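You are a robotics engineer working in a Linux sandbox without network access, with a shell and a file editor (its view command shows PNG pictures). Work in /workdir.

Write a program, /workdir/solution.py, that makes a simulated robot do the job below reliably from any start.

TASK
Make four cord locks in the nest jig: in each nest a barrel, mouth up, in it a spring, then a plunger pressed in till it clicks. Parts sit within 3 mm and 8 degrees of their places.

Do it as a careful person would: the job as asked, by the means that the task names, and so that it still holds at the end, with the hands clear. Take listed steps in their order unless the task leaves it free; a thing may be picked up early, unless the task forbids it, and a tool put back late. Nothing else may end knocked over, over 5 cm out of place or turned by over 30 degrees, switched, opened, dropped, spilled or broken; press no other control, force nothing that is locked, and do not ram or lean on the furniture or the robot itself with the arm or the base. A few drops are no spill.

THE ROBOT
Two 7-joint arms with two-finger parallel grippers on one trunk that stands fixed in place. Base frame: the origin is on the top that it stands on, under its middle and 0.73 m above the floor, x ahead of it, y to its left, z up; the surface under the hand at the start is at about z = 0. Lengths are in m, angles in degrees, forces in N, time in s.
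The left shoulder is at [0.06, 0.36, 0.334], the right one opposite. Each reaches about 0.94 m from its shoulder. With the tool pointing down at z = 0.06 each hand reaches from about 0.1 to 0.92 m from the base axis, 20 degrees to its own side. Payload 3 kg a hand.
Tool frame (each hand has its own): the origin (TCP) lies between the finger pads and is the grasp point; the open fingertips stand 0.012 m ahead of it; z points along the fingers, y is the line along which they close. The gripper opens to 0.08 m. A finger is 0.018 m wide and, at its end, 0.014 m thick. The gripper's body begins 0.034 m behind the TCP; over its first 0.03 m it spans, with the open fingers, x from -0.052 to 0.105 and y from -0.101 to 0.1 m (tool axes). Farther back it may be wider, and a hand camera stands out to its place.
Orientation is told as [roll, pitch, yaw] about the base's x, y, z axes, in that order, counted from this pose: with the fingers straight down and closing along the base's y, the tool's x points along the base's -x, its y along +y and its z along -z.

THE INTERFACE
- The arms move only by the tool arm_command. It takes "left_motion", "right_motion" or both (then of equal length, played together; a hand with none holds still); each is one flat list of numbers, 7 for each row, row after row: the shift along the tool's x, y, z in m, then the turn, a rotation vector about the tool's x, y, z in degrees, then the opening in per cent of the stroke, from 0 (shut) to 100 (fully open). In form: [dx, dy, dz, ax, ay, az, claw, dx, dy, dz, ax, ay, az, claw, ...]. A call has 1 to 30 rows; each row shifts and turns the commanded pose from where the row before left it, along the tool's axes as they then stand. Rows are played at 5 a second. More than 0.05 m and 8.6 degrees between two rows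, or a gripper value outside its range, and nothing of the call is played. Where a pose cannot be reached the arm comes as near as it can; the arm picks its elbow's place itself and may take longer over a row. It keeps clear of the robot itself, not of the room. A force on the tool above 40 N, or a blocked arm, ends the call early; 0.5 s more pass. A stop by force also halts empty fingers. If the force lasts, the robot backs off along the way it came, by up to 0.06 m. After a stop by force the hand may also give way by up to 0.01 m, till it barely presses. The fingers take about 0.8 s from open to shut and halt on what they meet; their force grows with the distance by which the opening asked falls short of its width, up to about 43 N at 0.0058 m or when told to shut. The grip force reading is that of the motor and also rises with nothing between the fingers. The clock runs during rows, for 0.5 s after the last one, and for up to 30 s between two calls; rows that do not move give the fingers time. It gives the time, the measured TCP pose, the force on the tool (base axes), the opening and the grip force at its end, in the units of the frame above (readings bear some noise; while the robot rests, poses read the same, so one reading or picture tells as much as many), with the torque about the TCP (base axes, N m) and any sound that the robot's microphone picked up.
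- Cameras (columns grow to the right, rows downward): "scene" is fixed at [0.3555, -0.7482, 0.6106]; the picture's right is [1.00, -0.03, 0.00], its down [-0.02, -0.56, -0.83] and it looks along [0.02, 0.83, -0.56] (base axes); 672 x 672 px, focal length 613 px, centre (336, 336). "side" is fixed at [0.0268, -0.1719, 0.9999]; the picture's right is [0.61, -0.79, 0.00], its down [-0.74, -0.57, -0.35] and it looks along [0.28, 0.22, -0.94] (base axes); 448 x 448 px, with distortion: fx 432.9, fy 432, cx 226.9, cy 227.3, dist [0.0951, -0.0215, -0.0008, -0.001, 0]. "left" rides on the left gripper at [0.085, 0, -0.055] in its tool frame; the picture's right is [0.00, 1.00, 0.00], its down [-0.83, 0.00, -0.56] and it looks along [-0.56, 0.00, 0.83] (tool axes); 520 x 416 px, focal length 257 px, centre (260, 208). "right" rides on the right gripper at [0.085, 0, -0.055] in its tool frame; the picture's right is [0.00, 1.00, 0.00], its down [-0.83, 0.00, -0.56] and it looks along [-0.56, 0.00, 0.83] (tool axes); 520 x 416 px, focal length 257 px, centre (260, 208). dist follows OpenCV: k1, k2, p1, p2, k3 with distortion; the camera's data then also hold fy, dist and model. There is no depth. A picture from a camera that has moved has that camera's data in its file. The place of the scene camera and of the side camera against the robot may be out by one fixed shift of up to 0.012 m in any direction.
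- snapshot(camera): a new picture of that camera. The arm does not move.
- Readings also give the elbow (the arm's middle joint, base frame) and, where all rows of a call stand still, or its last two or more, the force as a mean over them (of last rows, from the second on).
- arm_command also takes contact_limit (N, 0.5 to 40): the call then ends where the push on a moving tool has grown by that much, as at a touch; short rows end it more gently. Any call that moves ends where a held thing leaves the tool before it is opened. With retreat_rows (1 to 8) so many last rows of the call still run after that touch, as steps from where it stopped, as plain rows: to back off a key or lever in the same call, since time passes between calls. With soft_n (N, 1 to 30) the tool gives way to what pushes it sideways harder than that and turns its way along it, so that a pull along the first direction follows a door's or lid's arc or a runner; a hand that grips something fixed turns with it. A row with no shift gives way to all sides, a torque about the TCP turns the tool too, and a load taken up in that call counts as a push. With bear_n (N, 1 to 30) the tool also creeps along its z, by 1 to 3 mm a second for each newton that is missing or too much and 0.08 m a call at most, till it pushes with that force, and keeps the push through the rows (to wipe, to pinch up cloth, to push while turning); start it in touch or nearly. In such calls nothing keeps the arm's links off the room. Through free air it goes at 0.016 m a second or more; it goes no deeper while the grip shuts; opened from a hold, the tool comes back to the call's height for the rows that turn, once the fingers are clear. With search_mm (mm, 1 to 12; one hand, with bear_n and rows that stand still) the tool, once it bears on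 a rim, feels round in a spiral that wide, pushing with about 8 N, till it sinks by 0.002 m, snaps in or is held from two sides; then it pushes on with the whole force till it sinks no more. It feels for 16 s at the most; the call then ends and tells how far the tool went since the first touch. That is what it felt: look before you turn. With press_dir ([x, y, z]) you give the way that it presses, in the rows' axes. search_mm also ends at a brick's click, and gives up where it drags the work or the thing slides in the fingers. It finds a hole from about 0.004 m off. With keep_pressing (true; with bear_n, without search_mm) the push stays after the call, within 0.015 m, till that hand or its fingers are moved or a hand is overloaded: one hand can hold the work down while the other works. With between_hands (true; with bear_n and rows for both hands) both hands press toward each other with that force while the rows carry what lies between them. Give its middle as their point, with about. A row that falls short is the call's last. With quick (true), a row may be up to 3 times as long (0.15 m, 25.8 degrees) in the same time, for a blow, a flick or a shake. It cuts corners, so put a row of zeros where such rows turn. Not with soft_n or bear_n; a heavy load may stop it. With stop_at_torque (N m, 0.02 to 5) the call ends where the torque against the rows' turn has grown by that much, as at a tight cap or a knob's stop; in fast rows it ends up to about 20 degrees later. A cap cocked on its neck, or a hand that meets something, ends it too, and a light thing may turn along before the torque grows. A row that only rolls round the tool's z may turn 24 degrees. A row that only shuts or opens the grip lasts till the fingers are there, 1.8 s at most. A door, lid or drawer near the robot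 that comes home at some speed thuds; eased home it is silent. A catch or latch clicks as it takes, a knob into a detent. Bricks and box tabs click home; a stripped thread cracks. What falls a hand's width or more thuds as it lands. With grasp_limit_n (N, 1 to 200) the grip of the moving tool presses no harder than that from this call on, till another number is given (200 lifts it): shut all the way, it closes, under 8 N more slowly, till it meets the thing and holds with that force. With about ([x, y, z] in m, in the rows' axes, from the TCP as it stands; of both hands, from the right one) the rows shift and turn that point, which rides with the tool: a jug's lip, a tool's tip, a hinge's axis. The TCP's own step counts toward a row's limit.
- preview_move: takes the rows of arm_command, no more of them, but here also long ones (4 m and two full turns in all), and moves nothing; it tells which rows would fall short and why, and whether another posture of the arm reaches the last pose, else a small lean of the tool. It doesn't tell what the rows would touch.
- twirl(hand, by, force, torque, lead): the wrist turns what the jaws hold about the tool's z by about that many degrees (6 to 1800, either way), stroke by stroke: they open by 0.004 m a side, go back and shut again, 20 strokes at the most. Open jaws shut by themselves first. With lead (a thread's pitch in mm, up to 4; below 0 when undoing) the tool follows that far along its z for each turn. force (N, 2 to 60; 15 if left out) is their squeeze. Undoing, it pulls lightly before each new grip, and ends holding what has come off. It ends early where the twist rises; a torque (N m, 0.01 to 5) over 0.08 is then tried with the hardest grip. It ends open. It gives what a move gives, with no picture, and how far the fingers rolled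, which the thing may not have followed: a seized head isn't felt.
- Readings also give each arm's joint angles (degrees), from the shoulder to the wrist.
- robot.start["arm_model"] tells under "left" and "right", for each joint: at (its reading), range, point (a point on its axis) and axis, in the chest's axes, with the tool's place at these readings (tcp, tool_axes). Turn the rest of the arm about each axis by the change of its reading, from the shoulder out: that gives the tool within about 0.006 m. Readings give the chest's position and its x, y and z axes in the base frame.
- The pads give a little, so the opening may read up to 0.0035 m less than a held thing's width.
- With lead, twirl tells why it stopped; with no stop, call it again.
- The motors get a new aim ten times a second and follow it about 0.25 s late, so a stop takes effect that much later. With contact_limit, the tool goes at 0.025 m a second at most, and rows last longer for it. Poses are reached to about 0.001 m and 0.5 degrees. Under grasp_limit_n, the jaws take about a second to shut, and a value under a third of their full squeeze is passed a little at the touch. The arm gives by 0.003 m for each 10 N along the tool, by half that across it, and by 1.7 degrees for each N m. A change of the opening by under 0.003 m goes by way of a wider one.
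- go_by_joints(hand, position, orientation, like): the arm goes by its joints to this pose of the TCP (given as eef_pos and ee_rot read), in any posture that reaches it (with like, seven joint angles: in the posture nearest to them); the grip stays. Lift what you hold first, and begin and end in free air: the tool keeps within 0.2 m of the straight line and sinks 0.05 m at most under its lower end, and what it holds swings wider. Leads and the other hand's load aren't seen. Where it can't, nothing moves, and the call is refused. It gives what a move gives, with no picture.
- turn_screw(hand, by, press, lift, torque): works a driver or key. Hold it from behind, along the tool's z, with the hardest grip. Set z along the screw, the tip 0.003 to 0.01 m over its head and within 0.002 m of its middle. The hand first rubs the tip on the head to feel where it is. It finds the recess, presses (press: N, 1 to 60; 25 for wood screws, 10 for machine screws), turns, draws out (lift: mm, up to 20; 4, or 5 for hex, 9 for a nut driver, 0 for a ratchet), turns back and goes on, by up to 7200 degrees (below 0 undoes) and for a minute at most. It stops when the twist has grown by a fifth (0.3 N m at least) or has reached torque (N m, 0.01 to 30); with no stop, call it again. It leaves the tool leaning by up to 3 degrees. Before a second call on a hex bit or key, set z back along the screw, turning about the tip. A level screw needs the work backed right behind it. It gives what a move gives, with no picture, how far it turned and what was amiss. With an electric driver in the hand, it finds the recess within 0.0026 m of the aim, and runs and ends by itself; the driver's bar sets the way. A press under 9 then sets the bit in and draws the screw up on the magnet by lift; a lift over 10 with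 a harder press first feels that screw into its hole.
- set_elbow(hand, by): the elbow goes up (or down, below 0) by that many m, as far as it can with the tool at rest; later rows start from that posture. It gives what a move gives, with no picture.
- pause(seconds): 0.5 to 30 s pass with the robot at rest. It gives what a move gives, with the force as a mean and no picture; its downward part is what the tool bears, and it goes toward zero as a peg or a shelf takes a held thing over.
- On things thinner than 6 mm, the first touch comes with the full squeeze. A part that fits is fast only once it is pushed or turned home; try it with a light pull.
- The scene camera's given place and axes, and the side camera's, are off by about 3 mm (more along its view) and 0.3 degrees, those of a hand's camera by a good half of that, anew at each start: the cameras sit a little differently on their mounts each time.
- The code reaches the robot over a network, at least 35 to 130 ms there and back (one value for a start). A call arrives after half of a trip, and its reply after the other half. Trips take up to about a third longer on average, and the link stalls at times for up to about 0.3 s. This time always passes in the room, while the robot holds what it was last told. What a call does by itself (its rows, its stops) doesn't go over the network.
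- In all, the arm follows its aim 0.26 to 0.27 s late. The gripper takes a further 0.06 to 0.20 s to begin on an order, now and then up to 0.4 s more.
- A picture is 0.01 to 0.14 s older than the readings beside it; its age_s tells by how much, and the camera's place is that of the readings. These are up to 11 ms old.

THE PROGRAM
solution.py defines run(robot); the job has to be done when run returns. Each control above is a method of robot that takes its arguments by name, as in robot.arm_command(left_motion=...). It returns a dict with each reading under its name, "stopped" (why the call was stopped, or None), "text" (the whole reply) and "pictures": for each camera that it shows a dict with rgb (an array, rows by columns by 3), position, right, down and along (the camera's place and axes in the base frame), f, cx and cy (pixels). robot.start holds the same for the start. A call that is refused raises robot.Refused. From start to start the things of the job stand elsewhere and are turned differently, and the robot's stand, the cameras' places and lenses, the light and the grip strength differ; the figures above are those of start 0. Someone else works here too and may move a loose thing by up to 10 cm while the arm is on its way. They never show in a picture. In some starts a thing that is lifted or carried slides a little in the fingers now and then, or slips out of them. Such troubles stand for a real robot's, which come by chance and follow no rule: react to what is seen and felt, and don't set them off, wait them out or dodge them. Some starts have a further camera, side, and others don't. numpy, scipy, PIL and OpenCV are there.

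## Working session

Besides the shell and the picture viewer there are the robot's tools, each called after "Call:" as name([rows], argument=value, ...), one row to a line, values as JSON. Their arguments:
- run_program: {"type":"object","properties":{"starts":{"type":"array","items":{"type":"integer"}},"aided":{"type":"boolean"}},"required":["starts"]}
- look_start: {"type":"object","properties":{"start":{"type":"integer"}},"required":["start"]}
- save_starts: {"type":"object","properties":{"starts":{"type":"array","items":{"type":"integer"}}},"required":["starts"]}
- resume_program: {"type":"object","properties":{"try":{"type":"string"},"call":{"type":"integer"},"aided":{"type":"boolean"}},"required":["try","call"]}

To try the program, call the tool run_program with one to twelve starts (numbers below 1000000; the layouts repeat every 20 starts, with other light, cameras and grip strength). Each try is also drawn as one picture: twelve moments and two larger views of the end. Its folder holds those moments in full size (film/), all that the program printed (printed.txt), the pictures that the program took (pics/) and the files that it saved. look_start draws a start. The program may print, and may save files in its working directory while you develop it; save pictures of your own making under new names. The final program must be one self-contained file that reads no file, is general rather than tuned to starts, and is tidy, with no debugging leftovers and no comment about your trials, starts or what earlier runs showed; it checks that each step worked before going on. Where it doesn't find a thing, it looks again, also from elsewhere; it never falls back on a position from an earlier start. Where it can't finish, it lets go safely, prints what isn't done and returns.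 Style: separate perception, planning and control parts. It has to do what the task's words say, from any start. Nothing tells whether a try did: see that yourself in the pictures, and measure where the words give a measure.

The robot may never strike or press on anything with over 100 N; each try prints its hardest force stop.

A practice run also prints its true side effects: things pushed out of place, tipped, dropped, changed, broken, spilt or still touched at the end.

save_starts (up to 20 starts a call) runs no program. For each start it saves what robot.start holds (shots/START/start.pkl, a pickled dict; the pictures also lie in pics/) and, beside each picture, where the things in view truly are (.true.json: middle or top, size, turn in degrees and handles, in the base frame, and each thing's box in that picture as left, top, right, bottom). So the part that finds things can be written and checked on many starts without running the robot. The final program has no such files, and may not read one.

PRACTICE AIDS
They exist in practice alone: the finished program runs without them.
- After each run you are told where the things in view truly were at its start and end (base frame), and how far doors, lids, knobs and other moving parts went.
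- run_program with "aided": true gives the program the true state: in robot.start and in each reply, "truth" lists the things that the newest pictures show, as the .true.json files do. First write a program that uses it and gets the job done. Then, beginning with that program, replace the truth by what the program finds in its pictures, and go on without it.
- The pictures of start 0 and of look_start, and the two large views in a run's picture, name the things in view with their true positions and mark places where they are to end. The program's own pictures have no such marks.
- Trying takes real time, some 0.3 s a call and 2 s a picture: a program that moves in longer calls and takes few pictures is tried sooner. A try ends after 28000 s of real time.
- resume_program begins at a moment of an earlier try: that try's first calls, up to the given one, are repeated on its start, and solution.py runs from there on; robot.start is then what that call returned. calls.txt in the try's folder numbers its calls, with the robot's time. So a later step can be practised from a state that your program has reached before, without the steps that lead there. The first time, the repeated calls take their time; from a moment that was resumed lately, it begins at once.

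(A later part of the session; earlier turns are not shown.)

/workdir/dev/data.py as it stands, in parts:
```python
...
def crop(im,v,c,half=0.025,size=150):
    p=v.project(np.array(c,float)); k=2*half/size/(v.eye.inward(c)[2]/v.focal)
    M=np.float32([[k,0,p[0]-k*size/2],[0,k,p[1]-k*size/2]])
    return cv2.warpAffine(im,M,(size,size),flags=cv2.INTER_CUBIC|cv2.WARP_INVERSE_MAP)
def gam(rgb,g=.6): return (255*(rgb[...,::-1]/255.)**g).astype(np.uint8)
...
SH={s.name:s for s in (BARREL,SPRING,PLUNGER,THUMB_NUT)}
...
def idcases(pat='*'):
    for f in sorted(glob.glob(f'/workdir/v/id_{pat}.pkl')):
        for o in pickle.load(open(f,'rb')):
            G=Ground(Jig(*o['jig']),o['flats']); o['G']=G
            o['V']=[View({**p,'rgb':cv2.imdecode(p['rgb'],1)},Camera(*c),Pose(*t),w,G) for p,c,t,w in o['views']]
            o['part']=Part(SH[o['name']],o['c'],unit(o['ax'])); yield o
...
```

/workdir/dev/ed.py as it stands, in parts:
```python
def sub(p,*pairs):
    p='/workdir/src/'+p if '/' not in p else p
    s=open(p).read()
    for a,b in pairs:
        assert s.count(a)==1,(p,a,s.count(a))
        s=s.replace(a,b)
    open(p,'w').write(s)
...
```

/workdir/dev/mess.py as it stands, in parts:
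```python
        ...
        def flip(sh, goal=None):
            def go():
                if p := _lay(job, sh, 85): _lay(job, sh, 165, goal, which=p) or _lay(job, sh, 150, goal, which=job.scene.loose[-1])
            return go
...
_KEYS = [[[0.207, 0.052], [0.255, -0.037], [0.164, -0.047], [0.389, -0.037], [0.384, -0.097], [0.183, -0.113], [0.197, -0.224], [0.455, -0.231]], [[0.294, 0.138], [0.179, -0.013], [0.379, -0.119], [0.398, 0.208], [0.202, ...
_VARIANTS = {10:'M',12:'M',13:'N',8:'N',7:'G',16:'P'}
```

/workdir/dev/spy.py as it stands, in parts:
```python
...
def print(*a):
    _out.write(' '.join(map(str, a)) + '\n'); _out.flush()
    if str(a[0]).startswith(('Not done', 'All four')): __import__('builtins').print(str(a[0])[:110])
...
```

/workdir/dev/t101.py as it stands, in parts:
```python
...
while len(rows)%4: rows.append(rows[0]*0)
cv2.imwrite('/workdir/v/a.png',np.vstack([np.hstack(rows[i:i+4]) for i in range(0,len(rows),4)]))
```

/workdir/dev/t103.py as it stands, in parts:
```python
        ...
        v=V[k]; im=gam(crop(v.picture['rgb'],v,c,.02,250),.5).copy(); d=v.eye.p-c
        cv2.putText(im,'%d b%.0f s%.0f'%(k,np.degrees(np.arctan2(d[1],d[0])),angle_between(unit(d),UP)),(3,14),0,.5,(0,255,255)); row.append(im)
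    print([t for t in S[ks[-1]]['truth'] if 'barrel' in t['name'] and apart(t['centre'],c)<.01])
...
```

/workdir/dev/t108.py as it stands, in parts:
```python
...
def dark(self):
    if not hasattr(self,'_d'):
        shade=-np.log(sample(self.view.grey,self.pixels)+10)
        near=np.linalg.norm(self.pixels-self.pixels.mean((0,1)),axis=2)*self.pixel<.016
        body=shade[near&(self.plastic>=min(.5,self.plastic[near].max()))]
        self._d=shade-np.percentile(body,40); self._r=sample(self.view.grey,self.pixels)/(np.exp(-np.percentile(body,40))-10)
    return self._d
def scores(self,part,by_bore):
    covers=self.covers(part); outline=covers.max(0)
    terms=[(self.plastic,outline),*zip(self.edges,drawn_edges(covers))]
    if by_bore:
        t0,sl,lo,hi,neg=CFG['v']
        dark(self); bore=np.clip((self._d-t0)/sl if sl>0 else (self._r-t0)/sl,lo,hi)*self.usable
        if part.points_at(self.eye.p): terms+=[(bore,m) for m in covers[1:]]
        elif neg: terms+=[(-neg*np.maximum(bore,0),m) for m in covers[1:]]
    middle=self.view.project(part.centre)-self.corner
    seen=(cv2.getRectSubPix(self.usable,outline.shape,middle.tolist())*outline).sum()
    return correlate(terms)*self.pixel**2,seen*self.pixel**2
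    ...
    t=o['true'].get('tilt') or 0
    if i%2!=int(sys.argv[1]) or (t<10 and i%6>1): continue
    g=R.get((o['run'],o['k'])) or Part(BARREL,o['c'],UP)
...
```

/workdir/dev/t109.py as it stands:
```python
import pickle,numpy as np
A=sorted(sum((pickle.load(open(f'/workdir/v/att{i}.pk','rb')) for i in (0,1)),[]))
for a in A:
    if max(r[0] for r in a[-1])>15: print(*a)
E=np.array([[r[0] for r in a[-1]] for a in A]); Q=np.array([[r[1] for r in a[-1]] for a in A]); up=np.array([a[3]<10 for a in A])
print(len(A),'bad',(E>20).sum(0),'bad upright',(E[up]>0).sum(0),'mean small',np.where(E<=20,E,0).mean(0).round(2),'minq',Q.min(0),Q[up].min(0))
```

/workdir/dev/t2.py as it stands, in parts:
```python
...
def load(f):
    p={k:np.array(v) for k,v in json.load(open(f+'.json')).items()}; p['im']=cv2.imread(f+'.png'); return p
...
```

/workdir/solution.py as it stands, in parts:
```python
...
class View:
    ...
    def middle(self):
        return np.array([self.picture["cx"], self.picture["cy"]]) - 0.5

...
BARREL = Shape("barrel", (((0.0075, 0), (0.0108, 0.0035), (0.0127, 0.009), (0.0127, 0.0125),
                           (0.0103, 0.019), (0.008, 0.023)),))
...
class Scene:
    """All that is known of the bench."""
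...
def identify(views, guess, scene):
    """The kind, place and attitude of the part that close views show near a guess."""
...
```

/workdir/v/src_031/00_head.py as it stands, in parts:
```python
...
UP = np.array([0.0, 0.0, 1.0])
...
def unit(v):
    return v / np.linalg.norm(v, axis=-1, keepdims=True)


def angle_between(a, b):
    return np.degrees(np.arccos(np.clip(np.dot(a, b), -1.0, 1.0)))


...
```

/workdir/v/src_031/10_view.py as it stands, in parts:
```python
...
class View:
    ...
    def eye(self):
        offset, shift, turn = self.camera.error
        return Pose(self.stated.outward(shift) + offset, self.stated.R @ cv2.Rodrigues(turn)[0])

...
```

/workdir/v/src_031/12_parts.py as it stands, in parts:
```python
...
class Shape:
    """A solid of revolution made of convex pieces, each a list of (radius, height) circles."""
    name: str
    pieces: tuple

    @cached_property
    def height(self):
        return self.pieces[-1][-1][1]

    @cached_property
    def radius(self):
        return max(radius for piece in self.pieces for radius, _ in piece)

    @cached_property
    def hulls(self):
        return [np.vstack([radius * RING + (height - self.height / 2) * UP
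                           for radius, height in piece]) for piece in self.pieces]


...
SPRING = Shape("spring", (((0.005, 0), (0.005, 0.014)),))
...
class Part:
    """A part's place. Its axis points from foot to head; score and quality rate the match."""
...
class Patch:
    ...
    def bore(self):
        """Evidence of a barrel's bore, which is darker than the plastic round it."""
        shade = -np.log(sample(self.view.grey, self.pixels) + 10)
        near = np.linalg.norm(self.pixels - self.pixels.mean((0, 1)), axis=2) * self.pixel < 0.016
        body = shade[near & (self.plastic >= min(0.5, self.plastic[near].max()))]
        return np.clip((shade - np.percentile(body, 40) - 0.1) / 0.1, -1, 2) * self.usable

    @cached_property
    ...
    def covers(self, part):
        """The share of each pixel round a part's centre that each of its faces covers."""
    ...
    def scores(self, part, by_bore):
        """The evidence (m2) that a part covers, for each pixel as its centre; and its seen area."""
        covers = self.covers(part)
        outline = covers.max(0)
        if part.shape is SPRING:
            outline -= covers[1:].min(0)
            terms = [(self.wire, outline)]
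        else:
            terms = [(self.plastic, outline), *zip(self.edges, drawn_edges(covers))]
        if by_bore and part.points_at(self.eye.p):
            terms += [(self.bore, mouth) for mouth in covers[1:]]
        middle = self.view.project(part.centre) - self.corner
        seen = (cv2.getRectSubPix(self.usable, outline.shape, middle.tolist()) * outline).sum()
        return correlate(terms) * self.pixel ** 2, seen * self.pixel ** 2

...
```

```bash
cd /workdir/dev && cat > t111.py <<'EOF'
from data import *
A=sum((pickle.load(open(f'/workdir/v/mar{i}.pk','rb')) for i in (0,1)),[])
W={a[:2]:a[3] for a in sorted(A,key=lambda a:a[-1][2])[:24]}
tiles=[]
for o in idcases():
    if (o['run'],o['k']) not in W: continue
    row=[]
    for v in o['V'][:2]:
        c=o['c']; im=gam(crop(v.picture['rgb'],v,c,.02,150),.5).copy(); d=v.eye.p-c
        cv2.putText(im,'b%.0f s%.0f'%(np.degrees(np.arctan2(d[1],d[0])),angle_between(unit(d),UP)),(3,145),0,.4,(0,255,255)); row.append(im)
    im=np.hstack(row); m=W[o['run'],o['k']]; cv2.putText(im,'%s %d t%s %.2f %.2f'%(o['run'].replace('_start','_'),o['k'],o['true'].get('tilt'),m[0],m[2]),(3,12),0,.45,(0,255,255)); tiles.append((m[2],im))
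    if m[2]<0: print(o['run'],o['k'],o['c'],o['true'])
tiles=[t for _,t in sorted(tiles,key=lambda t:t[0])]
cv2.imwrite('/workdir/v/a.png',np.vstack([np.hstack(tiles[i:i+4]) for i in range(0,24,4)]))
EOF
python t111.py
```

```text
017_start104 131 [ 0.2552 -0.1162  0.0235] {'name': 'big ball barrel', 'centre': [0.254, -0.117, 0.02], 'size': [0.026, 0.025, 0.023], 'yaw': 12.0, 'tilt': 0, 'foot_top_z': [0.008, 0.031]}
017_start109 163 [ 0.2546 -0.0673  0.0214] {'name': 'big ball barrel', 'centre': [0.255, -0.068, 0.02], 'size': [0.026, 0.025, 0.023], 'yaw': -40.0, 'tilt': 0, 'foot_top_z': [0.008, 0.031]}
017_start115 130 [ 0.3042 -0.0674  0.021 ] {'name': 'big ball barrel', 'centre': [0.305, -0.067, 0.02], 'size': [0.026, 0.025, 0.023], 'yaw': 40.0, 'tilt': 0, 'foot_top_z': [0.008, 0.031]}
017_start119 105 [ 0.306  -0.069   0.0203] {'name': 'big ball barrel', 'centre': [0.305, -0.068, 0.02], 'size': [0.026, 0.025, 0.023], 'yaw': -138.0, 'tilt': 0, 'foot_top_z': [0.008, 0.031]}
017_start121 142 [ 0.3051 -0.1673  0.0211] {'name': 'big ball barrel', 'centre': [0.305, -0.168, 0.02], 'size': [0.026, 0.025, 0.023], 'yaw': 27.0, 'tilt': 0, 'foot_top_z': [0.008, 0.031]}
017_start150 183 [ 0.3058 -0.0678  0.0208] {'name': 'big ball barrel', 'centre': [0.305, -0.067, 0.02], 'size': [0.026, 0.025, 0.023], 'yaw': 9.0, 'tilt': 0, 'foot_top_z': [0.008, 0.031]}
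018_start123 77 [ 0.2555 -0.0212  0.0232] {'name': 'big ball barrel', 'centre': [0.255, -0.022, 0.02], 'size': [0.026, 0.025, 0.023], 'yaw': -64.0, 'tilt': 0, 'foot_top_z': [0.008, 0.031]}
019_start131 73 [ 0.3048 -0.0213  0.0215] {'name': 'big ball barrel', 'centre': [0.305, -0.023, 0.02], 'size': [0.026, 0.025, 0.023], 'yaw': 24.0, 'tilt': 0, 'foot_top_z': [0.008, 0.031]}
019_start131 99 [0.522  0.3824 0.0115] {'name': 'big ball barrel', 'centre': [0.522, 0.382, 0.012], 'size': [0.026, 0.025, 0.023], 'yaw': -169.0, 'tilt': 0, 'foot_top_z': [0.0, 0.023]}
019_start133 127 [0.1128 0.246  0.0115] {'name': 'big ball barrel', 'centre': [0.113, 0.247, 0.012], 'size': [0.026, 0.025, 0.023], 'yaw': -25.0, 'tilt': 0, 'foot_top_z': [0.0, 0.023]}
020_start204 50 [0.061  0.1255 0.0115] {'name': 'big ball barrel', 'centre': [0.062, 0.125, 0.012], 'size': [0.026, 0.025, 0.023], 'yaw': -25.0, 'tilt': 0, 'foot_top_z': [0.0, 0.023]}
```

View /workdir/v/a.png

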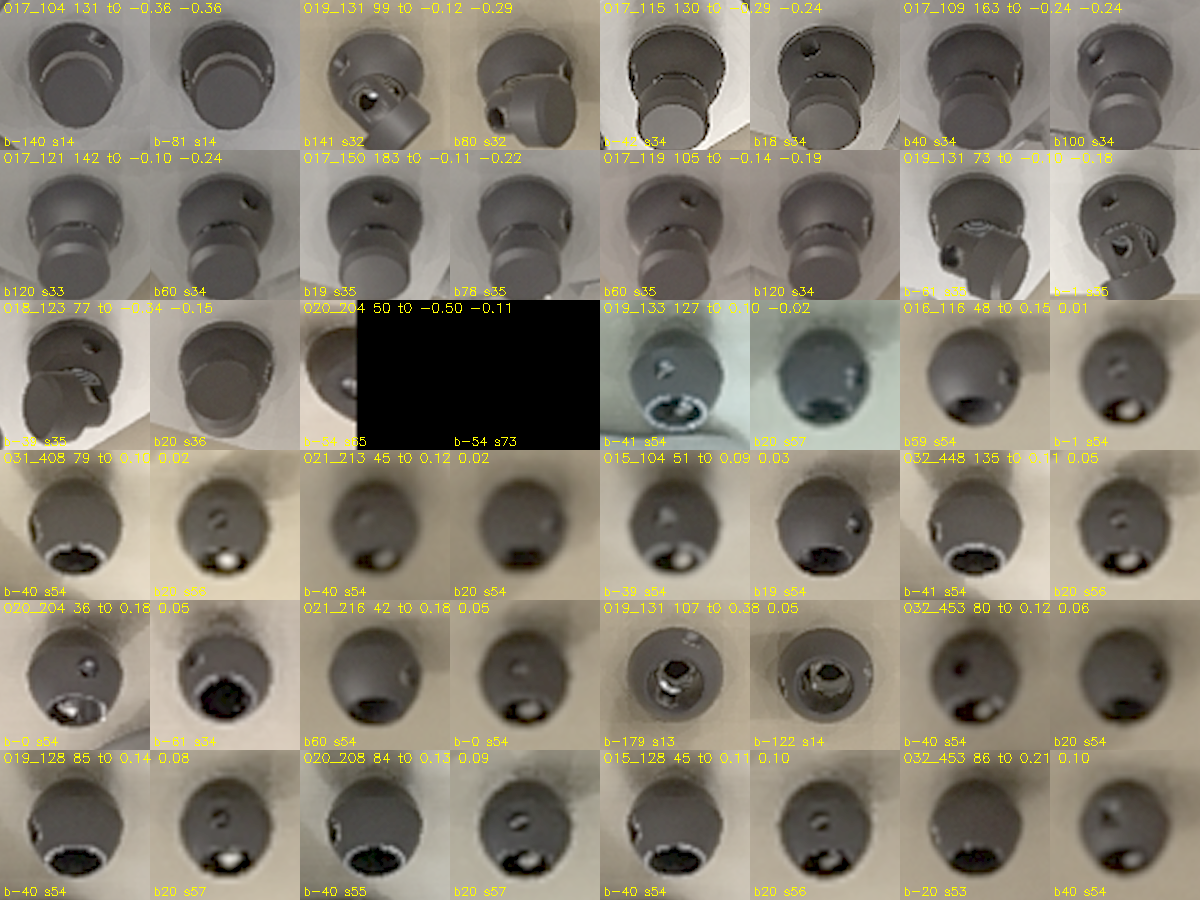

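```bash
cd /workdir/dev && python - <<'EOF'
for f in ('t108.py','t110.py'):
    s=open(f).read()
    s=s.replace("        dark(self); bore=","        if part.tilt==0: t0,sl,lo,hi=.1,.1,-1,2\n        dark(self); bore=")
    open(f,'w').write(s)
s=open('t108.py').read().replace("(t<10 and i%6>1)","t<10"); open('t108.py','w').write(s)
EOF
V="[(.45,.1,-1,2,0),(.5,.1,-1,2,0),(.45,.15,-1,2,0),(.5,-.1,-1,2,0)]"
time (OMP_NUM_THREADS=1 python t108.py 0 "$V" & OMP_NUM_THREADS=1 python t108.py 1 "$V"; wait); python t109.py
V="[(.1,.1,-1,2,0),(.45,.1,-1,2,0),(.5,.1,-1,2,0)]"
(OMP_NUM_THREADS=1 python t110.py 0 "$V" & OMP_NUM_THREADS=1 python t110.py 1 "$V"; wait)
python - <<'EOF'
import pickle,numpy as np
A=sum((pickle.load(open(f'/workdir/v/mar{i}.pk','rb')) for i in (0,1)),[])
M=np.array([a[-1] for a in A]); print(len(A),np.percentile(M,[0,1,5,50],axis=0).round(2))
for a in sorted(A,key=lambda a:a[-1][2])[:20]: print(a[:3],np.round(a[3],2))
EOF
```

```text
017_start104 152 4 90 False [(0, 1.41), (90, 1.44), (0, 1.4), (0, 1.4)]
017_start104 360 2 101 False [(26, 1.45), (26, 1.45), (26, 1.45), (26, 1.45)]
017_start109 101 4 117 True [(63, 1.19), (63, 1.19), (63, 1.19), (63, 1.19)]
017_start109 170 4 117 False [(0, 1.6), (0, 1.6), (63, 1.49), (63, 1.49)]
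017_start119 276 4 64 False [(116, 1.52), (116, 1.52), (116, 1.52), (116, 1.52)]
017_start119 290 4 64 False [(116, 1.5), (116, 1.5), (116, 1.5), (116, 1.5)]
017_start119 533 4 101 False [(26, 1.33), (26, 1.33), (26, 1.33), (26, 1.33)]
017_start121 149 4 62 False [(118, 1.51), (118, 1.51), (118, 1.51), (118, 1.51)]
018_start119 122 4 81 True [(17, 1.23), (17, 1.22), (17, 1.22), (17, 1.22)]
031_start430 146 2 90 False [(180, 1.54), (180, 1.54), (180, 1.54), (180, 1.54)]
301 [[-0.5  -0.26 -0.26]
 [-0.29 -0.12 -0.12]
 [ 0.12  0.14  0.14]
 [ 0.51  0.51  0.51]]
('017_start104', 131, 4) [-0.36 -0.26 -0.26]
('017_start115', 130, 4) [-0.29 -0.16 -0.16]
('017_start109', 163, 4) [-0.24 -0.13 -0.13]
('019_start131', 99, 4) [-0.12 -0.12 -0.12]
('020_start204', 50, 4) [-0.5  -0.11 -0.11]
('017_start121', 142, 4) [-0.1 -0.1 -0.1]
('018_start123', 77, 4) [-0.34 -0.07 -0.07]
('017_start150', 183, 4) [-0.11 -0.07 -0.07]
('017_start119', 105, 4) [-0.14 -0.06 -0.06]
('019_start131', 73, 4) [-0.1  -0.05 -0.05]
('015_start104', 51, 2) [0.09 0.09 0.09]
('031_start408', 79, 2) [0.1 0.1 0.1]
('019_start133', 127, 2) [0.1 0.1 0.1]
('032_start448', 135, 2) [0.11 0.11 0.11]
('020_start208', 84, 2) [0.13 0.13 0.13]
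('019_start128', 85, 2) [0.14 0.14 0.14]
('021_start213', 45, 2) [0.12 0.14 0.14]
('015_start128', 45, 2) [0.11 0.15 0.15]
('016_start116', 48, 2) [0.15 0.15 0.15]
('032_start453', 80, 2) [0.12 0.16 0.16]
real	4m14.998s
user	8m19.771s
sys	0m1.081s
Traceback (most recent call last):
  File "/workdir/dev/t109.py", line 6, in <module>
    print(len(A),'bad',(E>20).sum(0),'bad upright',(E[up]>0).sum(0),'mean small',np.where(E<=20,E,0).mean(0).round(2),'minq',Q.min(0),Q[up].min(0))
                                                                                                                                      ~~~~~~~~~^^^
ValueError: zero-size array to reduction operation minimum which has no identity
```

```bash
cd /workdir && python - <<'EOF'
import sys; sys.path.insert(0,'dev')
from ed import sub
sub('12_parts.py',
('''    @cached_property
    def bore(self):
        """Evidence of a barrel's bore, which is darker than the plastic round it."""
''','''    @cached_property
    def gloom(self):
        """How much darker each pixel is than the plastic in the middle."""
'''),
('''        return np.clip((shade - np.percentile(body, 40) - 0.1) / 0.1, -1, 2) * self.usable
''','''        return shade - np.percentile(body, 40)

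    def bore(self, barrel):
        """Evidence of a bore; that of a tilted barrel has to be darker than a foot in shade."""
        least = 0.45 if barrel.tilt else 0.1
        return np.clip((self.gloom - least) / 0.1, -1, 2) * self.usable
'''),
("terms += [(self.bore, mouth) for mouth in covers[1:]]","terms += [(self.bore(part), mouth) for mouth in covers[1:]]"))
EOF
cat src/*.py > /tmp/s.py; cp solution.py /tmp/keep.py; cp /tmp/s.py solution.py; python dev/lint.py; cp /tmp/keep.py solution.py; rm -rf v/src_032; cp -r src v/src_032
cd dev; cat > t112.py <<'EOF'
# re-identify all non-upright plungers and springs with the present code
from data import *
for i,o in enumerate(o for o in idcases() if o['tname'] in('plunger','spring') and (o['true'].get('tilt') or 0)>10):
    if i%2!=int(sys.argv[1]): continue
    g=Part(SH[o['tname']],o['c'],UP); sc=Scene(o['G'],None,[g],list(o['locks']))
    p=identify(o['V'],g,sc); p2=identify(o['V'][:2],g,sc); t=o['true']['tilt']
    e=lambda p: min(abs(p.tilt-t),abs(180-p.tilt-t) if g.shape is SPRING else 999)
    print(o['run'],o['k'],len(o['V']),o['tname'],t,o['true']['centre'],'->',p2.shape.name,round(p2.tilt),p.shape.name,round(p.tilt),round(float(p.quality),2),'BAD' if e(p)>15 or p.shape is not g.shape else '')
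EOF
(OMP_NUM_THREADS=1 python t112.py 0 & OMP_NUM_THREADS=1 python t112.py 1; wait) | sort
```

```text
once: []
2168 lines; >100: 0 >105: 0 >110: 0 100
013_start117 29 4 plunger 30 [0.309, -0.031, 0.019] -> plunger 23 plunger 26 1.44 
015_start117 29 4 plunger 30 [0.309, -0.031, 0.019] -> plunger 23 plunger 25 1.39 
016_start125 131 4 plunger 180 [0.229, 0.103, 0.01] -> plunger 180 plunger 180 1.95 
016_start125 138 4 plunger 72 [0.437, 0.406, 0.008] -> plunger 74 plunger 73 1.61 
016_start127 169 4 plunger 72 [0.415, 0.001, 0.008] -> plunger 68 plunger 73 1.67 
016_start131 127 2 spring 180 [0.291, 0.136, 0.01] -> spring 0 spring 0 0.79 
016_start134 118 4 plunger 180 [0.416, -0.231, 0.01] -> plunger 180 plunger 180 1.76 
016_start134 125 4 plunger 72 [0.446, 0.263, 0.008] -> plunger 78 plunger 75 1.68 
016_start137 29 4 plunger 30 [0.309, -0.031, 0.019] -> plunger 23 plunger 25 1.5 
016_start138 100 4 plunger 90 [0.223, -0.089, 0.009] -> plunger 86 plunger 86 1.67 
018_start115 122 4 spring 92 [0.194, 0.067, 0.005] -> spring 90 spring 90 0.17 
018_start115 152 4 spring 92 [0.194, 0.067, 0.005] -> spring 90 spring 90 0.29 
018_start115 159 4 spring 90 [0.442, 0.337, 0.005] -> spring 90 spring 90 0.37 
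018_start121 131 4 plunger 73 [0.291, -0.101, 0.025] -> plunger 141 plunger 70 1.65 
018_start121 161 4 plunger 73 [0.291, -0.101, 0.025] -> plunger 67 plunger 73 1.57 
018_start121 207 4 plunger 73 [0.291, -0.101, 0.025] -> plunger 70 plunger 70 1.49 
018_start121 253 4 plunger 73 [0.291, -0.101, 0.025] -> plunger 69 plunger 72 1.59 
018_start121 299 4 plunger 73 [0.291, -0.101, 0.025] -> plunger 141 plunger 72 1.53 
018_start121 345 4 plunger 73 [0.291, -0.101, 0.025] -> plunger 75 plunger 74 1.69 
018_start123 286 3 spring 91 [0.21, 0.377, 0.005] -> spring 90 spring 90 -0.07 
018_start132 185 4 spring 92 [0.492, 0.392, 0.005] -> spring 90 spring 90 0.4 
018_start132 192 4 spring 90 [0.426, 0.378, 0.005] -> spring 90 spring 90 0.33 
018_start133 205 4 spring 91 [0.29, 0.354, 0.005] -> spring 90 spring 90 0.08 
018_start133 296 4 spring 91 [0.29, 0.354, 0.005] -> spring 90 spring 90 0.1 
018_start150 200 4 spring 91 [0.292, -0.002, 0.022] -> spring 90 spring 90 0.51 
018_start150 230 4 spring 91 [0.292, -0.002, 0.022] -> spring 90 spring 90 0.45 
018_start150 276 4 spring 91 [0.292, -0.002, 0.022] -> spring 90 spring 90 0.4 
018_start150 322 4 spring 91 [0.292, -0.002, 0.022] -> spring 90 spring 90 0.45 
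018_start150 368 4 spring 91 [0.292, -0.002, 0.022] -> spring 90 spring 90 0.45 
019_start128 117 4 spring 91 [0.322, 0.006, 0.022] -> spring 90 spring 90 0.26 
019_start128 122 4 spring 90 [0.473, 0.338, 0.005] -> spring 90 spring 90 0.39 
019_start131 148 2 spring 180 [0.291, 0.136, 0.01] -> spring 0 spring 0 0.69 
019_start131 156 4 spring 90 [0.141, -0.15, 0.005] -> spring 90 spring 90 0.49 
019_start131 167 4 plunger 180 [0.365, 0.484, 0.01] -> plunger 180 plunger 180 1.98 
019_start131 172 4 plunger 73 [0.363, 0.387, 0.008] -> plunger 66 plunger 72 1.6 
019_start150 119 4 spring 90 [0.297, -0.009, 0.022] -> spring 90 spring 90 0.58 
019_start150 150 4 spring 90 [0.301, -0.007, 0.022] -> spring 90 spring 90 0.62 
020_start211 78 2 spring 180 [0.291, 0.136, 0.01] -> spring 0 spring 0 0.79 
021_start214 89 4 plunger 180 [0.416, -0.231, 0.01] -> plunger 180 plunger 180 1.75 
021_start214 94 4 plunger 72 [0.448, 0.261, 0.008] -> plunger 78 plunger 75 1.73 
021_start216 140 4 plunger 72 [0.354, -0.127, 0.008] -> plunger 180 plunger 72 1.58 
021_start216 145 4 plunger 73 [0.53, 0.268, 0.008] -> plunger 68 plunger 70 1.71 
021_start217 29 4 plunger 30 [0.309, -0.031, 0.019] -> plunger 23 plunger 26 1.44 
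021_start218 98 4 plunger 90 [0.223, -0.089, 0.009] -> plunger 149 plunger 84 1.43 
021_start225 140 4 plunger 72 [0.385, 0.455, 0.008] -> plunger 150 plunger 74 1.59 
021_start225 175 3 plunger 90 [0.556, 0.321, 0.009] -> plunger 84 plunger 82 1.66 
021_start225 86 4 plunger 180 [0.229, 0.103, 0.01] -> plunger 180 plunger 180 2.04 
021_start225 91 4 plunger 72 [0.467, 0.384, 0.008] -> plunger 180 plunger 75 1.6 
021_start237 29 4 plunger 30 [0.309, -0.031, 0.019] -> plunger 23 plunger 26 1.36 
021_start238 100 4 plunger 90 [0.223, -0.089, 0.009] -> plunger 84 plunger 86 1.78 
030_start406 110 4 spring 92 [0.461, 0.325, 0.005] -> spring 90 spring 90 0.2 
030_start406 88 4 spring 91 [0.295, -0.2, 0.016] -> spring 90 spring 90 0.8 
031_start408 150 4 spring 92 [0.23, -0.035, 0.005] -> spring 90 spring 90 0.52 
031_start412 117 4 plunger 73 [0.307, -0.026, 0.016] -> plunger 73 plunger 70 1.11 
031_start412 165 4 plunger 73 [0.307, -0.026, 0.016] -> plunger 72 plunger 70 1.16 
031_start412 289 4 plunger 73 [0.328, -0.194, 0.019] -> plunger 68 plunger 66 1.46 
031_start412 303 4 plunger 73 [0.307, -0.026, 0.016] -> plunger 85 plunger 92 0.84 BAD
031_start412 333 4 plunger 73 [0.307, -0.026, 0.016] -> plunger 70 plunger 77 1.14 
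031_start412 381 4 plunger 73 [0.307, -0.026, 0.016] -> plunger 180 plunger 69 1.22 
031_start412 429 4 plunger 73 [0.307, -0.026, 0.016] -> plunger 72 plunger 108 0.97 BAD
031_start412 477 4 plunger 73 [0.307, -0.026, 0.016] -> plunger 82 plunger 88 0.75 BAD
031_start412 525 4 plunger 73 [0.307, -0.026, 0.016] -> plunger 69 plunger 110 1.04 BAD
031_start412 573 4 plunger 73 [0.307, -0.026, 0.016] -> plunger 70 plunger 70 1.16 
031_start412 621 4 plunger 73 [0.307, -0.026, 0.016] -> plunger 78 plunger 74 1.0 
031_start412 69 4 plunger 73 [0.307, -0.026, 0.016] -> plunger 70 plunger 70 1.12 
031_start413 224 3 plunger 90 [0.141, 0.177, 0.009] -> plunger 88 plunger 87 1.55 
031_start413 238 4 plunger 72 [0.312, 0.196, 0.012] -> plunger 66 plunger 70 1.29 
032_start447 139 4 plunger 43 [0.31, -0.214, 0.016] -> plunger 38 plunger 37 1.63 
032_start448 170 4 plunger 90 [0.164, 0.155, 0.009] -> plunger 87 plunger 90 1.63 
032_start448 196 4 plunger 73 [0.312, 0.193, 0.012] -> plunger 136 plunger 69 1.28 
032_start450 222 4 plunger 73 [0.193, 0.071, 0.008] -> plunger 68 plunger 70 1.66 
032_start450 242 4 plunger 72 [0.327, -0.193, 0.019] -> plunger 78 plunger 66 1.5 
032_start450 69 4 plunger 73 [0.306, -0.025, 0.016] -> plunger 72 plunger 70 1.28 
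032_start452 131 4 plunger 73 [0.426, 0.38, 0.008] -> plunger 66 plunger 72 1.69 
032_start452 142 4 plunger 72 [0.329, -0.197, 0.019] -> plunger 69 plunger 68 1.46 
032_start452 69 4 plunger 72 [0.305, -0.023, 0.016] -> plunger 66 plunger 78 1.25 
032_start453 165 3 plunger 90 [0.144, 0.175, 0.009] -> plunger 86 plunger 86 1.66 
032_start453 179 4 plunger 72 [0.315, 0.194, 0.012] -> plunger 139 plunger 180 1.13 BAD
032_start453 210 4 plunger 72 [0.315, 0.194, 0.012] -> plunger 137 plunger 70 1.38 
032_start456 147 4 spring 92 [0.526, 0.269, 0.005] -> spring 90 spring 90 0.57 
032_start456 176 4 plunger 73 [0.446, 0.365, 0.008] -> plunger 78 plunger 72 1.35 
032_start456 207 4 plunger 180 [0.414, 0.192, 0.01] -> plunger 180 plunger 180 1.67 
032_start456 212 4 plunger 72 [0.386, 0.236, 0.008] -> plunger 75 plunger 74 1.46 
032_start456 61 4 spring 50 [0.309, -0.123, 0.014] -> spring 90 spring 56 0.64 
032_start456 66 4 plunger 73 [0.307, -0.034, 0.016] -> plunger 66 plunger 78 1.2 
```

```bash
cd /workdir && python - <<'EOF'
s=open('dev/mess.py').read()
s=s.replace("                     O=[flip","                     Q=[bench(BARREL, 85), flip(BARREL), bench(BARREL, 60), bench(BARREL, 85)],\n                     O=[flip")
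s=s[:s.index('_VARIANTS = {')]+"_VARIANTS = {k:'Q' for k in range(20)}\n"
open('dev/mess.py','w').write(s)
EOF
cat src/*.py dev/spy.py dev/mess.py > solution.py
```

```text
(no output)
```

Call:
run_program(starts=[470,461,463,466,472,475], aided=true)

```text
start 470: the program ran to its end; ended at 1173 s after 690 calls; force stops 0; side effects: none; picture: runs/033_start470/film.png
truly, at the start (base frame, m): big ball barrel middle [0.174, -0.122, 0.012], turned -146.0 degrees; big ball barrel middle [0.387, 0.062, 0.012], turned 40.0 degrees; short steel spring middle [0.433, -0.165, 0.003], turned 148.0 degrees; big ball barrel middle [0.353, 0.319, 0.012], turned 67.0 degrees; big ball barrel middle [0.38, 0.271, 0.012], turned -163.0 degrees; short steel spring middle [0.278, -0.268, 0.003], turned 20.0 degrees; big plunger middle [0.233, 0.004, 0.01], turned -64.0 degrees; big plunger middle [0.389, -0.29, 0.01], turned -45.0 degrees; big plunger middle [0.235, -0.063, 0.01], turned -170.0 degrees; big plunger middle [0.355, -0.115, 0.01], turned 168.0 degrees; set of cord locks leaflet middle [0.568, 0.111, 0.133], turned -75.0 degrees; spacer sleeve middle [0.375, -0.34, 0.038], turned 90.0 degrees; short steel spring coils middle [0.433, -0.165, 0.01], slid to 0.0 (shut 0.0, open 0.007); spacer sleeve middle [0.375, -0.4, 0.038], turned 90.0 degrees; spring and plunger holder middle [0.33, -0.195, 0.006], turned -90.0 degrees; short steel spring coils middle [0.397, 0.109, 0.01], slid to 0.0 (shut 0.0, open 0.007)
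truly, at the end (base frame, m): big ball barrel middle [0.305, 0.068, 0.02], turned -87.0 degrees; short steel spring middle [0.304, 0.068, 0.014], turned -73.0 degrees; big ball barrel middle [0.305, -0.022, 0.02], turned -76.0 degrees; big ball barrel middle [0.305, 0.022, 0.02], turned 8.0 degrees; big ball barrel middle [0.305, -0.067, 0.02], turned 106.0 degrees; big plunger middle [0.305, -0.067, 0.033], turned -33.0 degrees; big plunger middle [0.305, 0.068, 0.033], turned 60.0 degrees; big plunger middle [0.305, -0.022, 0.033], turned -126.0 degrees; big plunger middle [0.305, 0.022, 0.033], turned 137.0 degrees; palm press leaflet middle [0.554, -0.54, 0.133], turned -90.0 degrees; spacer sleeve middle [0.375, -0.4, 0.038], turned 90.0 degrees; spacer sleeve middle [0.375, -0.34, 0.038], turned 90.0 degrees; steel ram middle [0.38, -0.755, 0.057], turned 90.0 degrees; black thumb nut middle [0.315, -0.395, 0.008], turned 90.0 degrees; funnel and spout holder middle [0.335, 0.69, 0.009], turned -90.0 degrees; green press bridge middle [0.315, -0.68, 0.012], turned 0.0 degrees
truly, parts that move: short steel spring coils slides from 0 (shut) to 7 (open) mm: 0 at the start, 0 to 0.5 on the way, 0.3 at the end
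All four cord locks are made.

start 461: the program ran to its end; ended at 1153 s after 701 calls; force stops 0; side effects: none; picture: runs/033_start461/film.png
truly, at the start (base frame, m): big ball barrel middle [0.294, 0.137, 0.016], turned 79.0 degrees; short steel spring middle [0.388, -0.202, 0.003], turned -13.0 degrees; big ball barrel middle [0.398, 0.207, 0.012], turned 71.0 degrees; short steel spring middle [0.407, -0.166, 0.003], turned -144.0 degrees; big ball barrel middle [0.379, -0.12, 0.012], turned -19.0 degrees; short steel spring middle [0.152, -0.211, 0.003], turned 89.0 degrees; big ball barrel middle [0.179, -0.014, 0.012], turned 45.0 degrees; short steel spring middle [0.409, -0.406, 0.003], turned 102.0 degrees; big plunger middle [0.201, -0.122, 0.01], turned 138.0 degrees; big plunger middle [0.257, -0.085, 0.01], turned 22.0 degrees; big plunger middle [0.206, -0.165, 0.01], turned -29.0 degrees; big plunger middle [0.407, -0.061, 0.01], turned -167.0 degrees; spacer sleeve middle [0.375, -0.44, 0.038], turned 90.0 degrees; short steel spring coils middle [0.409, -0.406, 0.01], slid to 0.0 (shut 0.0, open 0.007); short steel spring coils middle [0.388, -0.202, 0.01], slid to 0.0 (shut 0.0, open 0.007); spring and plunger holder middle [0.33, -0.295, 0.006], turned -90.0 degrees
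truly, at the end (base frame, m): big ball barrel middle [0.305, -0.077, 0.02], turned 65.0 degrees; big ball barrel middle [0.304, -0.122, 0.02], turned -77.0 degrees; big ball barrel middle [0.305, -0.033, 0.02], turned -141.0 degrees; big ball barrel middle [0.305, -0.167, 0.02], turned 62.0 degrees; big plunger middle [0.304, -0.122, 0.033], turned 152.0 degrees; big plunger middle [0.305, -0.167, 0.033], turned 66.0 degrees; big plunger middle [0.305, -0.077, 0.033], turned -14.0 degrees; big plunger middle [0.305, -0.033, 0.033], turned 148.0 degrees; spacer sleeve middle [0.375, -0.5, 0.038], turned 90.0 degrees; palm press leaflet middle [0.554, -0.64, 0.133], turned -90.0 degrees; spacer sleeve middle [0.375, -0.44, 0.038], turned 90.0 degrees; black thumb nut middle [0.315, -0.495, 0.008], turned 90.0 degrees; funnel and spout holder middle [0.335, 0.59, 0.009], turned -90.0 degrees; brass nest die middle [0.255, -0.505, 0.01], turned 90.0 degrees; black thumb nut middle [0.27, -0.44, 0.008], turned 90.0 degrees; white drum cover middle [0.22, 0.605, 0.012], turned -90.0 degrees
truly, parts that move: short steel spring coils slides from 0 (shut) to 7 (open) mm: 0 at the start, 0 to 0.5 on the way, 0.3 at the end
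All four cord locks are made.

start 463: the program ran to its end; ended at 1023 s after 627 calls; force stops 0; side effects: none; picture: runs/033_start463/film.png
truly, at the start (base frame, m): big ball barrel middle [0.186, -0.104, 0.012], turned -74.0 degrees; short steel spring middle [0.297, 0.033, 0.003], turned 138.0 degrees; big ball barrel middle [0.102, 0.129, 0.012], turned -176.0 degrees; short steel spring middle [0.2, -0.051, 0.003], turned -124.0 degrees; big ball barrel middle [0.283, 0.324, 0.012], turned -21.0 degrees; short steel spring middle [0.19, 0.053, 0.003], turned 102.0 degrees; big ball barrel middle [0.32, 0.275, 0.012], turned -85.0 degrees; short steel spring middle [0.211, -0.302, 0.003], turned 115.0 degrees; big plunger middle [0.346, 0.055, 0.01], turned -36.0 degrees; big plunger middle [0.386, 0.002, 0.01], turned 42.0 degrees; big plunger middle [0.346, -0.057, 0.01], turned -127.0 degrees; big plunger middle [0.326, 0.103, 0.01], turned -7.0 degrees; set of cord locks leaflet middle [0.529, -0.043, 0.133], turned -90.0 degrees; spacer sleeve middle [0.325, -0.34, 0.038], turned 90.0 degrees; spring and plunger holder middle [0.28, -0.195, 0.006], turned -90.0 degrees; short steel spring coils middle [0.297, 0.033, 0.01], slid to 0.0 (shut 0.0, open 0.007)
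truly, at the end (base frame, m): big ball barrel middle [0.255, 0.067, 0.02], turned -163.0 degrees; big ball barrel middle [0.255, 0.022, 0.02], turned 91.0 degrees; big ball barrel middle [0.256, -0.067, 0.02], turned -35.0 degrees; big ball barrel middle [0.255, -0.023, 0.02], turned 111.0 degrees; short steel spring middle [0.256, 0.066, 0.014], turned 102.0 degrees; big plunger middle [0.256, -0.067, 0.033], turned -37.0 degrees; big plunger middle [0.255, 0.067, 0.033], turned 102.0 degrees; big plunger middle [0.255, -0.023, 0.033], turned -81.0 degrees; big plunger middle [0.255, 0.022, 0.033], turned 8.0 degrees; palm press leaflet middle [0.504, -0.54, 0.133], turned -90.0 degrees; spacer sleeve middle [0.325, -0.4, 0.038], turned 90.0 degrees; spacer sleeve middle [0.325, -0.34, 0.038], turned 90.0 degrees; steel ram middle [0.33, -0.755, 0.057], turned 90.0 degrees; black thumb nut middle [0.265, -0.395, 0.008], turned 90.0 degrees; green press bridge middle [0.265, -0.68, 0.012], turned 0.0 degrees; ram holder middle [0.33, -0.755, 0.019], turned -90.0 degrees
truly, parts that move: short steel spring coils slides from 0 (shut) to 7 (open) mm: 0 at the start, 0 to 0.5 on the way, 0.3 at the end
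All four cord locks are made.

start 466: the program ran to its end; ended at 1123 s after 665 calls; force stops 0; side effects: none; picture: runs/033_start466/film.png
truly, at the start (base frame, m): big ball barrel middle [0.393, 0.039, 0.012], turned 167.0 degrees; big ball barrel middle [0.181, 0.076, 0.012], turned -119.0 degrees; big ball barrel middle [0.451, 0.211, 0.012], turned -43.0 degrees; short steel spring middle [0.406, -0.122, 0.003], turned -54.0 degrees; big ball barrel middle [0.376, 0.087, 0.012], turned -176.0 degrees; short steel spring middle [0.384, -0.071, 0.003], turned 25.0 degrees; big plunger middle [0.135, -0.088, 0.01], turned -176.0 degrees; big plunger middle [0.122, -0.014, 0.01], turned 28.0 degrees; big plunger middle [0.411, -0.292, 0.01], turned 120.0 degrees; big plunger middle [0.207, -0.033, 0.01], turned 21.0 degrees; spacer sleeve middle [0.375, -0.34, 0.038], turned 90.0 degrees; set of cord locks leaflet middle [0.569, -0.047, 0.133], turned -96.0 degrees; spacer sleeve middle [0.375, -0.4, 0.038], turned 90.0 degrees; short steel spring coils middle [0.406, -0.122, 0.01], slid to 0.0 (shut 0.0, open 0.007); spring and plunger holder middle [0.33, -0.195, 0.006], turned -90.0 degrees; short steel spring coils middle [0.384, -0.071, 0.01], slid to 0.0 (shut 0.0, open 0.007)
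truly, at the end (base frame, m): big ball barrel middle [0.305, -0.023, 0.02], turned 178.0 degrees; big ball barrel middle [0.305, -0.067, 0.02], turned -105.0 degrees; short steel spring middle [0.306, 0.069, 0.014], turned -21.0 degrees; big ball barrel middle [0.305, 0.068, 0.02], turned 131.0 degrees; big ball barrel middle [0.305, 0.023, 0.02], turned 55.0 degrees; big plunger middle [0.305, -0.023, 0.033], turned 139.0 degrees; big plunger middle [0.305, 0.023, 0.033], turned 73.0 degrees; big plunger middle [0.305, 0.068, 0.033], turned 180.0 degrees; big plunger middle [0.305, -0.067, 0.033], turned 65.0 degrees; palm press leaflet middle [0.554, -0.54, 0.133], turned -90.0 degrees; spacer sleeve middle [0.375, -0.4, 0.038], turned 90.0 degrees; spacer sleeve middle [0.375, -0.34, 0.038], turned 90.0 degrees; steel ram middle [0.38, -0.755, 0.057], turned 90.0 degrees; black thumb nut middle [0.315, -0.395, 0.008], turned 90.0 degrees; green press bridge middle [0.315, -0.68, 0.012], turned 0.0 degrees; brass nest die middle [0.255, -0.405, 0.01], turned 90.0 degrees
truly, parts that move: short steel spring coils slides from 0 (shut) to 7 (open) mm: 0 at the start, 0 to 0.5 on the way, 0.3 at the end
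All four cord locks are made.

start 472: the program ran to its end; ended at 985 s after 609 calls; force stops 0; side effects: none; picture: runs/033_start472/film.png
truly, at the start (base frame, m): big ball barrel middle [0.207, -0.01, 0.012], turned -142.0 degrees; short steel spring middle [0.367, -0.095, 0.003], turned -60.0 degrees; big ball barrel middle [0.244, 0.15, 0.016], turned 173.0 degrees; short steel spring middle [0.115, -0.166, 0.003], turned -97.0 degrees; big ball barrel middle [0.428, -0.036, 0.012], turned -17.0 degrees; short steel spring middle [0.41, 0.059, 0.003], turned 50.0 degrees; big ball barrel middle [0.316, 0.319, 0.012], turned -166.0 degrees; short steel spring middle [0.432, 0.002, 0.003], turned -171.0 degrees; big plunger middle [0.225, -0.095, 0.01], turned -176.0 degrees; big plunger middle [0.376, -0.044, 0.01], turned 39.0 degrees; big plunger middle [0.061, -0.211, 0.01], turned 94.0 degrees; big plunger middle [0.491, -0.24, 0.01], turned -92.0 degrees; set of cord locks leaflet middle [0.576, 0.036, 0.133], turned -86.0 degrees; short steel spring coils middle [0.367, -0.095, 0.01], slid to 0.0 (shut 0.0, open 0.007); short steel spring coils middle [0.432, 0.002, 0.01], slid to 0.0 (shut 0.0, open 0.007); spring and plunger holder middle [0.33, -0.195, 0.006], turned -90.0 degrees
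truly, at the end (base frame, m): big ball barrel middle [0.304, 0.067, 0.02], turned -79.0 degrees; short steel spring middle [0.306, 0.023, 0.014], turned -89.0 degrees; big ball barrel middle [0.305, 0.022, 0.02], turned 131.0 degrees; big ball barrel middle [0.305, -0.023, 0.02], turned 30.0 degrees; short steel spring middle [0.306, 0.067, 0.014], turned 19.0 degrees; big ball barrel middle [0.305, -0.067, 0.02], turned 125.0 degrees; big plunger middle [0.305, -0.023, 0.033], turned -162.0 degrees; big plunger middle [0.305, -0.067, 0.033], turned 9.0 degrees; big plunger middle [0.304, 0.067, 0.033], turned 108.0 degrees; big plunger middle [0.305, 0.022, 0.033], turned 58.0 degrees; palm press leaflet middle [0.554, -0.54, 0.133], turned -90.0 degrees; spacer sleeve middle [0.375, -0.4, 0.038], turned 90.0 degrees; spacer sleeve middle [0.375, -0.34, 0.038], turned 90.0 degrees; steel ram middle [0.38, -0.755, 0.057], turned 90.0 degrees; black thumb nut middle [0.315, -0.395, 0.008], turned 90.0 degrees; funnel and spout holder middle [0.335, 0.69, 0.009], turned -90.0 degrees
truly, parts that move: short steel spring coils slides from 0 (shut) to 7 (open) mm: 0 at the start, 0 to 0.5 on the way, 0.3 at the end
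All four cord locks are made.

start 475: the program ran to its end; ended at 1002 s after 615 calls; force stops 0; side effects: none; picture: runs/033_start475/film.png
truly, at the start (base frame, m): big ball barrel middle [0.419, 0.253, 0.012], turned 26.0 degrees; big ball barrel middle [0.16, -0.162, 0.012], turned 137.0 degrees; big ball barrel middle [0.164, 0.257, 0.012], turned -42.0 degrees; short steel spring middle [0.187, -0.094, 0.003], turned 154.0 degrees; big ball barrel middle [0.373, 0.005, 0.012], turned 40.0 degrees; short steel spring middle [0.358, -0.266, 0.003], turned 89.0 degrees; big plunger middle [0.383, -0.067, 0.01], turned -28.0 degrees; big plunger middle [0.197, -0.239, 0.01], turned 133.0 degrees; big plunger middle [0.288, -0.281, 0.01], turned -107.0 degrees; big plunger middle [0.137, -0.026, 0.01], turned 155.0 degrees; set of cord locks leaflet middle [0.557, -0.031, 0.133], turned -86.0 degrees; short steel spring coils middle [0.358, -0.266, 0.01], slid to 0.0 (shut 0.0, open 0.007); spacer sleeve middle [0.375, -0.34, 0.038], turned 90.0 degrees; spring and plunger holder middle [0.33, -0.195, 0.006], turned -90.0 degrees; spacer sleeve middle [0.375, -0.4, 0.038], turned 90.0 degrees; short steel spring coils middle [0.4, 0.072, 0.01], slid to 0.0 (shut 0.0, open 0.007)
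truly, at the end (base frame, m): big ball barrel middle [0.305, -0.022, 0.02], turned -105.0 degrees; big ball barrel middle [0.305, -0.067, 0.02], turned 149.0 degrees; big ball barrel middle [0.305, 0.068, 0.02], turned -73.0 degrees; big ball barrel middle [0.305, 0.022, 0.02], turned -154.0 degrees; big plunger middle [0.305, -0.067, 0.033], turned -43.0 degrees; big plunger middle [0.305, 0.022, 0.033], turned 103.0 degrees; big plunger middle [0.305, -0.022, 0.033], turned -152.0 degrees; big plunger middle [0.305, 0.068, 0.033], turned 109.0 degrees; palm press leaflet middle [0.554, -0.54, 0.133], turned -90.0 degrees; spacer sleeve middle [0.375, -0.4, 0.038], turned 90.0 degrees; spacer sleeve middle [0.375, -0.34, 0.038], turned 90.0 degrees; steel ram middle [0.38, -0.755, 0.057], turned 90.0 degrees; black thumb nut middle [0.315, -0.395, 0.008], turned 90.0 degrees; funnel and spout holder middle [0.335, 0.69, 0.009], turned -90.0 degrees; green press bridge middle [0.315, -0.68, 0.012], turned 0.0 degrees; brass nest die middle [0.255, -0.405, 0.01], turned 90.0 degrees
truly, parts that move: short steel spring coils slides from 0 (shut) to 7 (open) mm: 0 at the start, 0 to 0.5 on the way, 0.3 at the end
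All four cord locks are made.
```

```bash
cd /workdir && cp v/solution_022.py solution.py; for r in runs/033_*; do echo "== $r: $(grep -E '^(LAID|NOT LAID)' $r/out.txt | awk '{printf "%s%s ",($1=="NOT"?"!":""),$3}')"; awk '/ARRANGED/{a=1} a && /^identify/{last=$3 ":" $(NF-2)} a && /^plan/{printf "%s%s ", last, ($0~/None/?">":"*")} a && /^Setback/{printf "\n   [%s]\n", $0}' $r/out.txt | sed 's/barrel/b/g;s/spring/s/g;s/plunger/p/g'; echo; done
```

```text
== runs/033_start461: Q 85 !barrel 60 !barrel 
b:0* b:90> b:0* b:0* b:64> b:0* s:0* s:0* 
   [Setback: the s did not go in.]
s:0* s:0* s:0* p:0* p:0* p:0* p:0* 
== runs/033_start463: Q 85 85 !barrel 150 60 85 
b:180> b:64> b:0* b:92> b:0* b:64> b:0* b:90> b:0* s:0* s:0* s:0* s:0* p:0* p:0* p:0* p:0* 
== runs/033_start466: Q 85 85 !barrel !barrel 60 !barrel 
b:0* b:90> b:0* b:90> b:0* b:67> b:0* s:0* s:0* s:0* s:0* p:0* p:0* p:0* p:0* 
== runs/033_start470: Q 85 85 !barrel !barrel 60 85 
b:89> b:0* b:90> b:0* b:90> b:0* 
   [Setback: the b slipped out of the fingers.]
b:0* b:58> b:0* s:0* s:0* s:0* s:0* p:0* p:0* p:0* p:0* 
   [Setback: the p has slid in the fingers.]
p:0* 
== runs/033_start472: Q 85 85 165 60 !barrel 
b:180> b:90> b:0* b:64> b:0* b:0* b:90> b:0* s:0* s:0* s:0* s:0* p:0* p:0* p:0* p:0* 
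== runs/033_start475: Q 85 85 !barrel !barrel 60 85 
b:62> b:0* b:90> b:0* b:90> b:0* b:90> b:0* s:0* s:0* s:0* s:0* p:0* p:0* p:0* p:0* 
```

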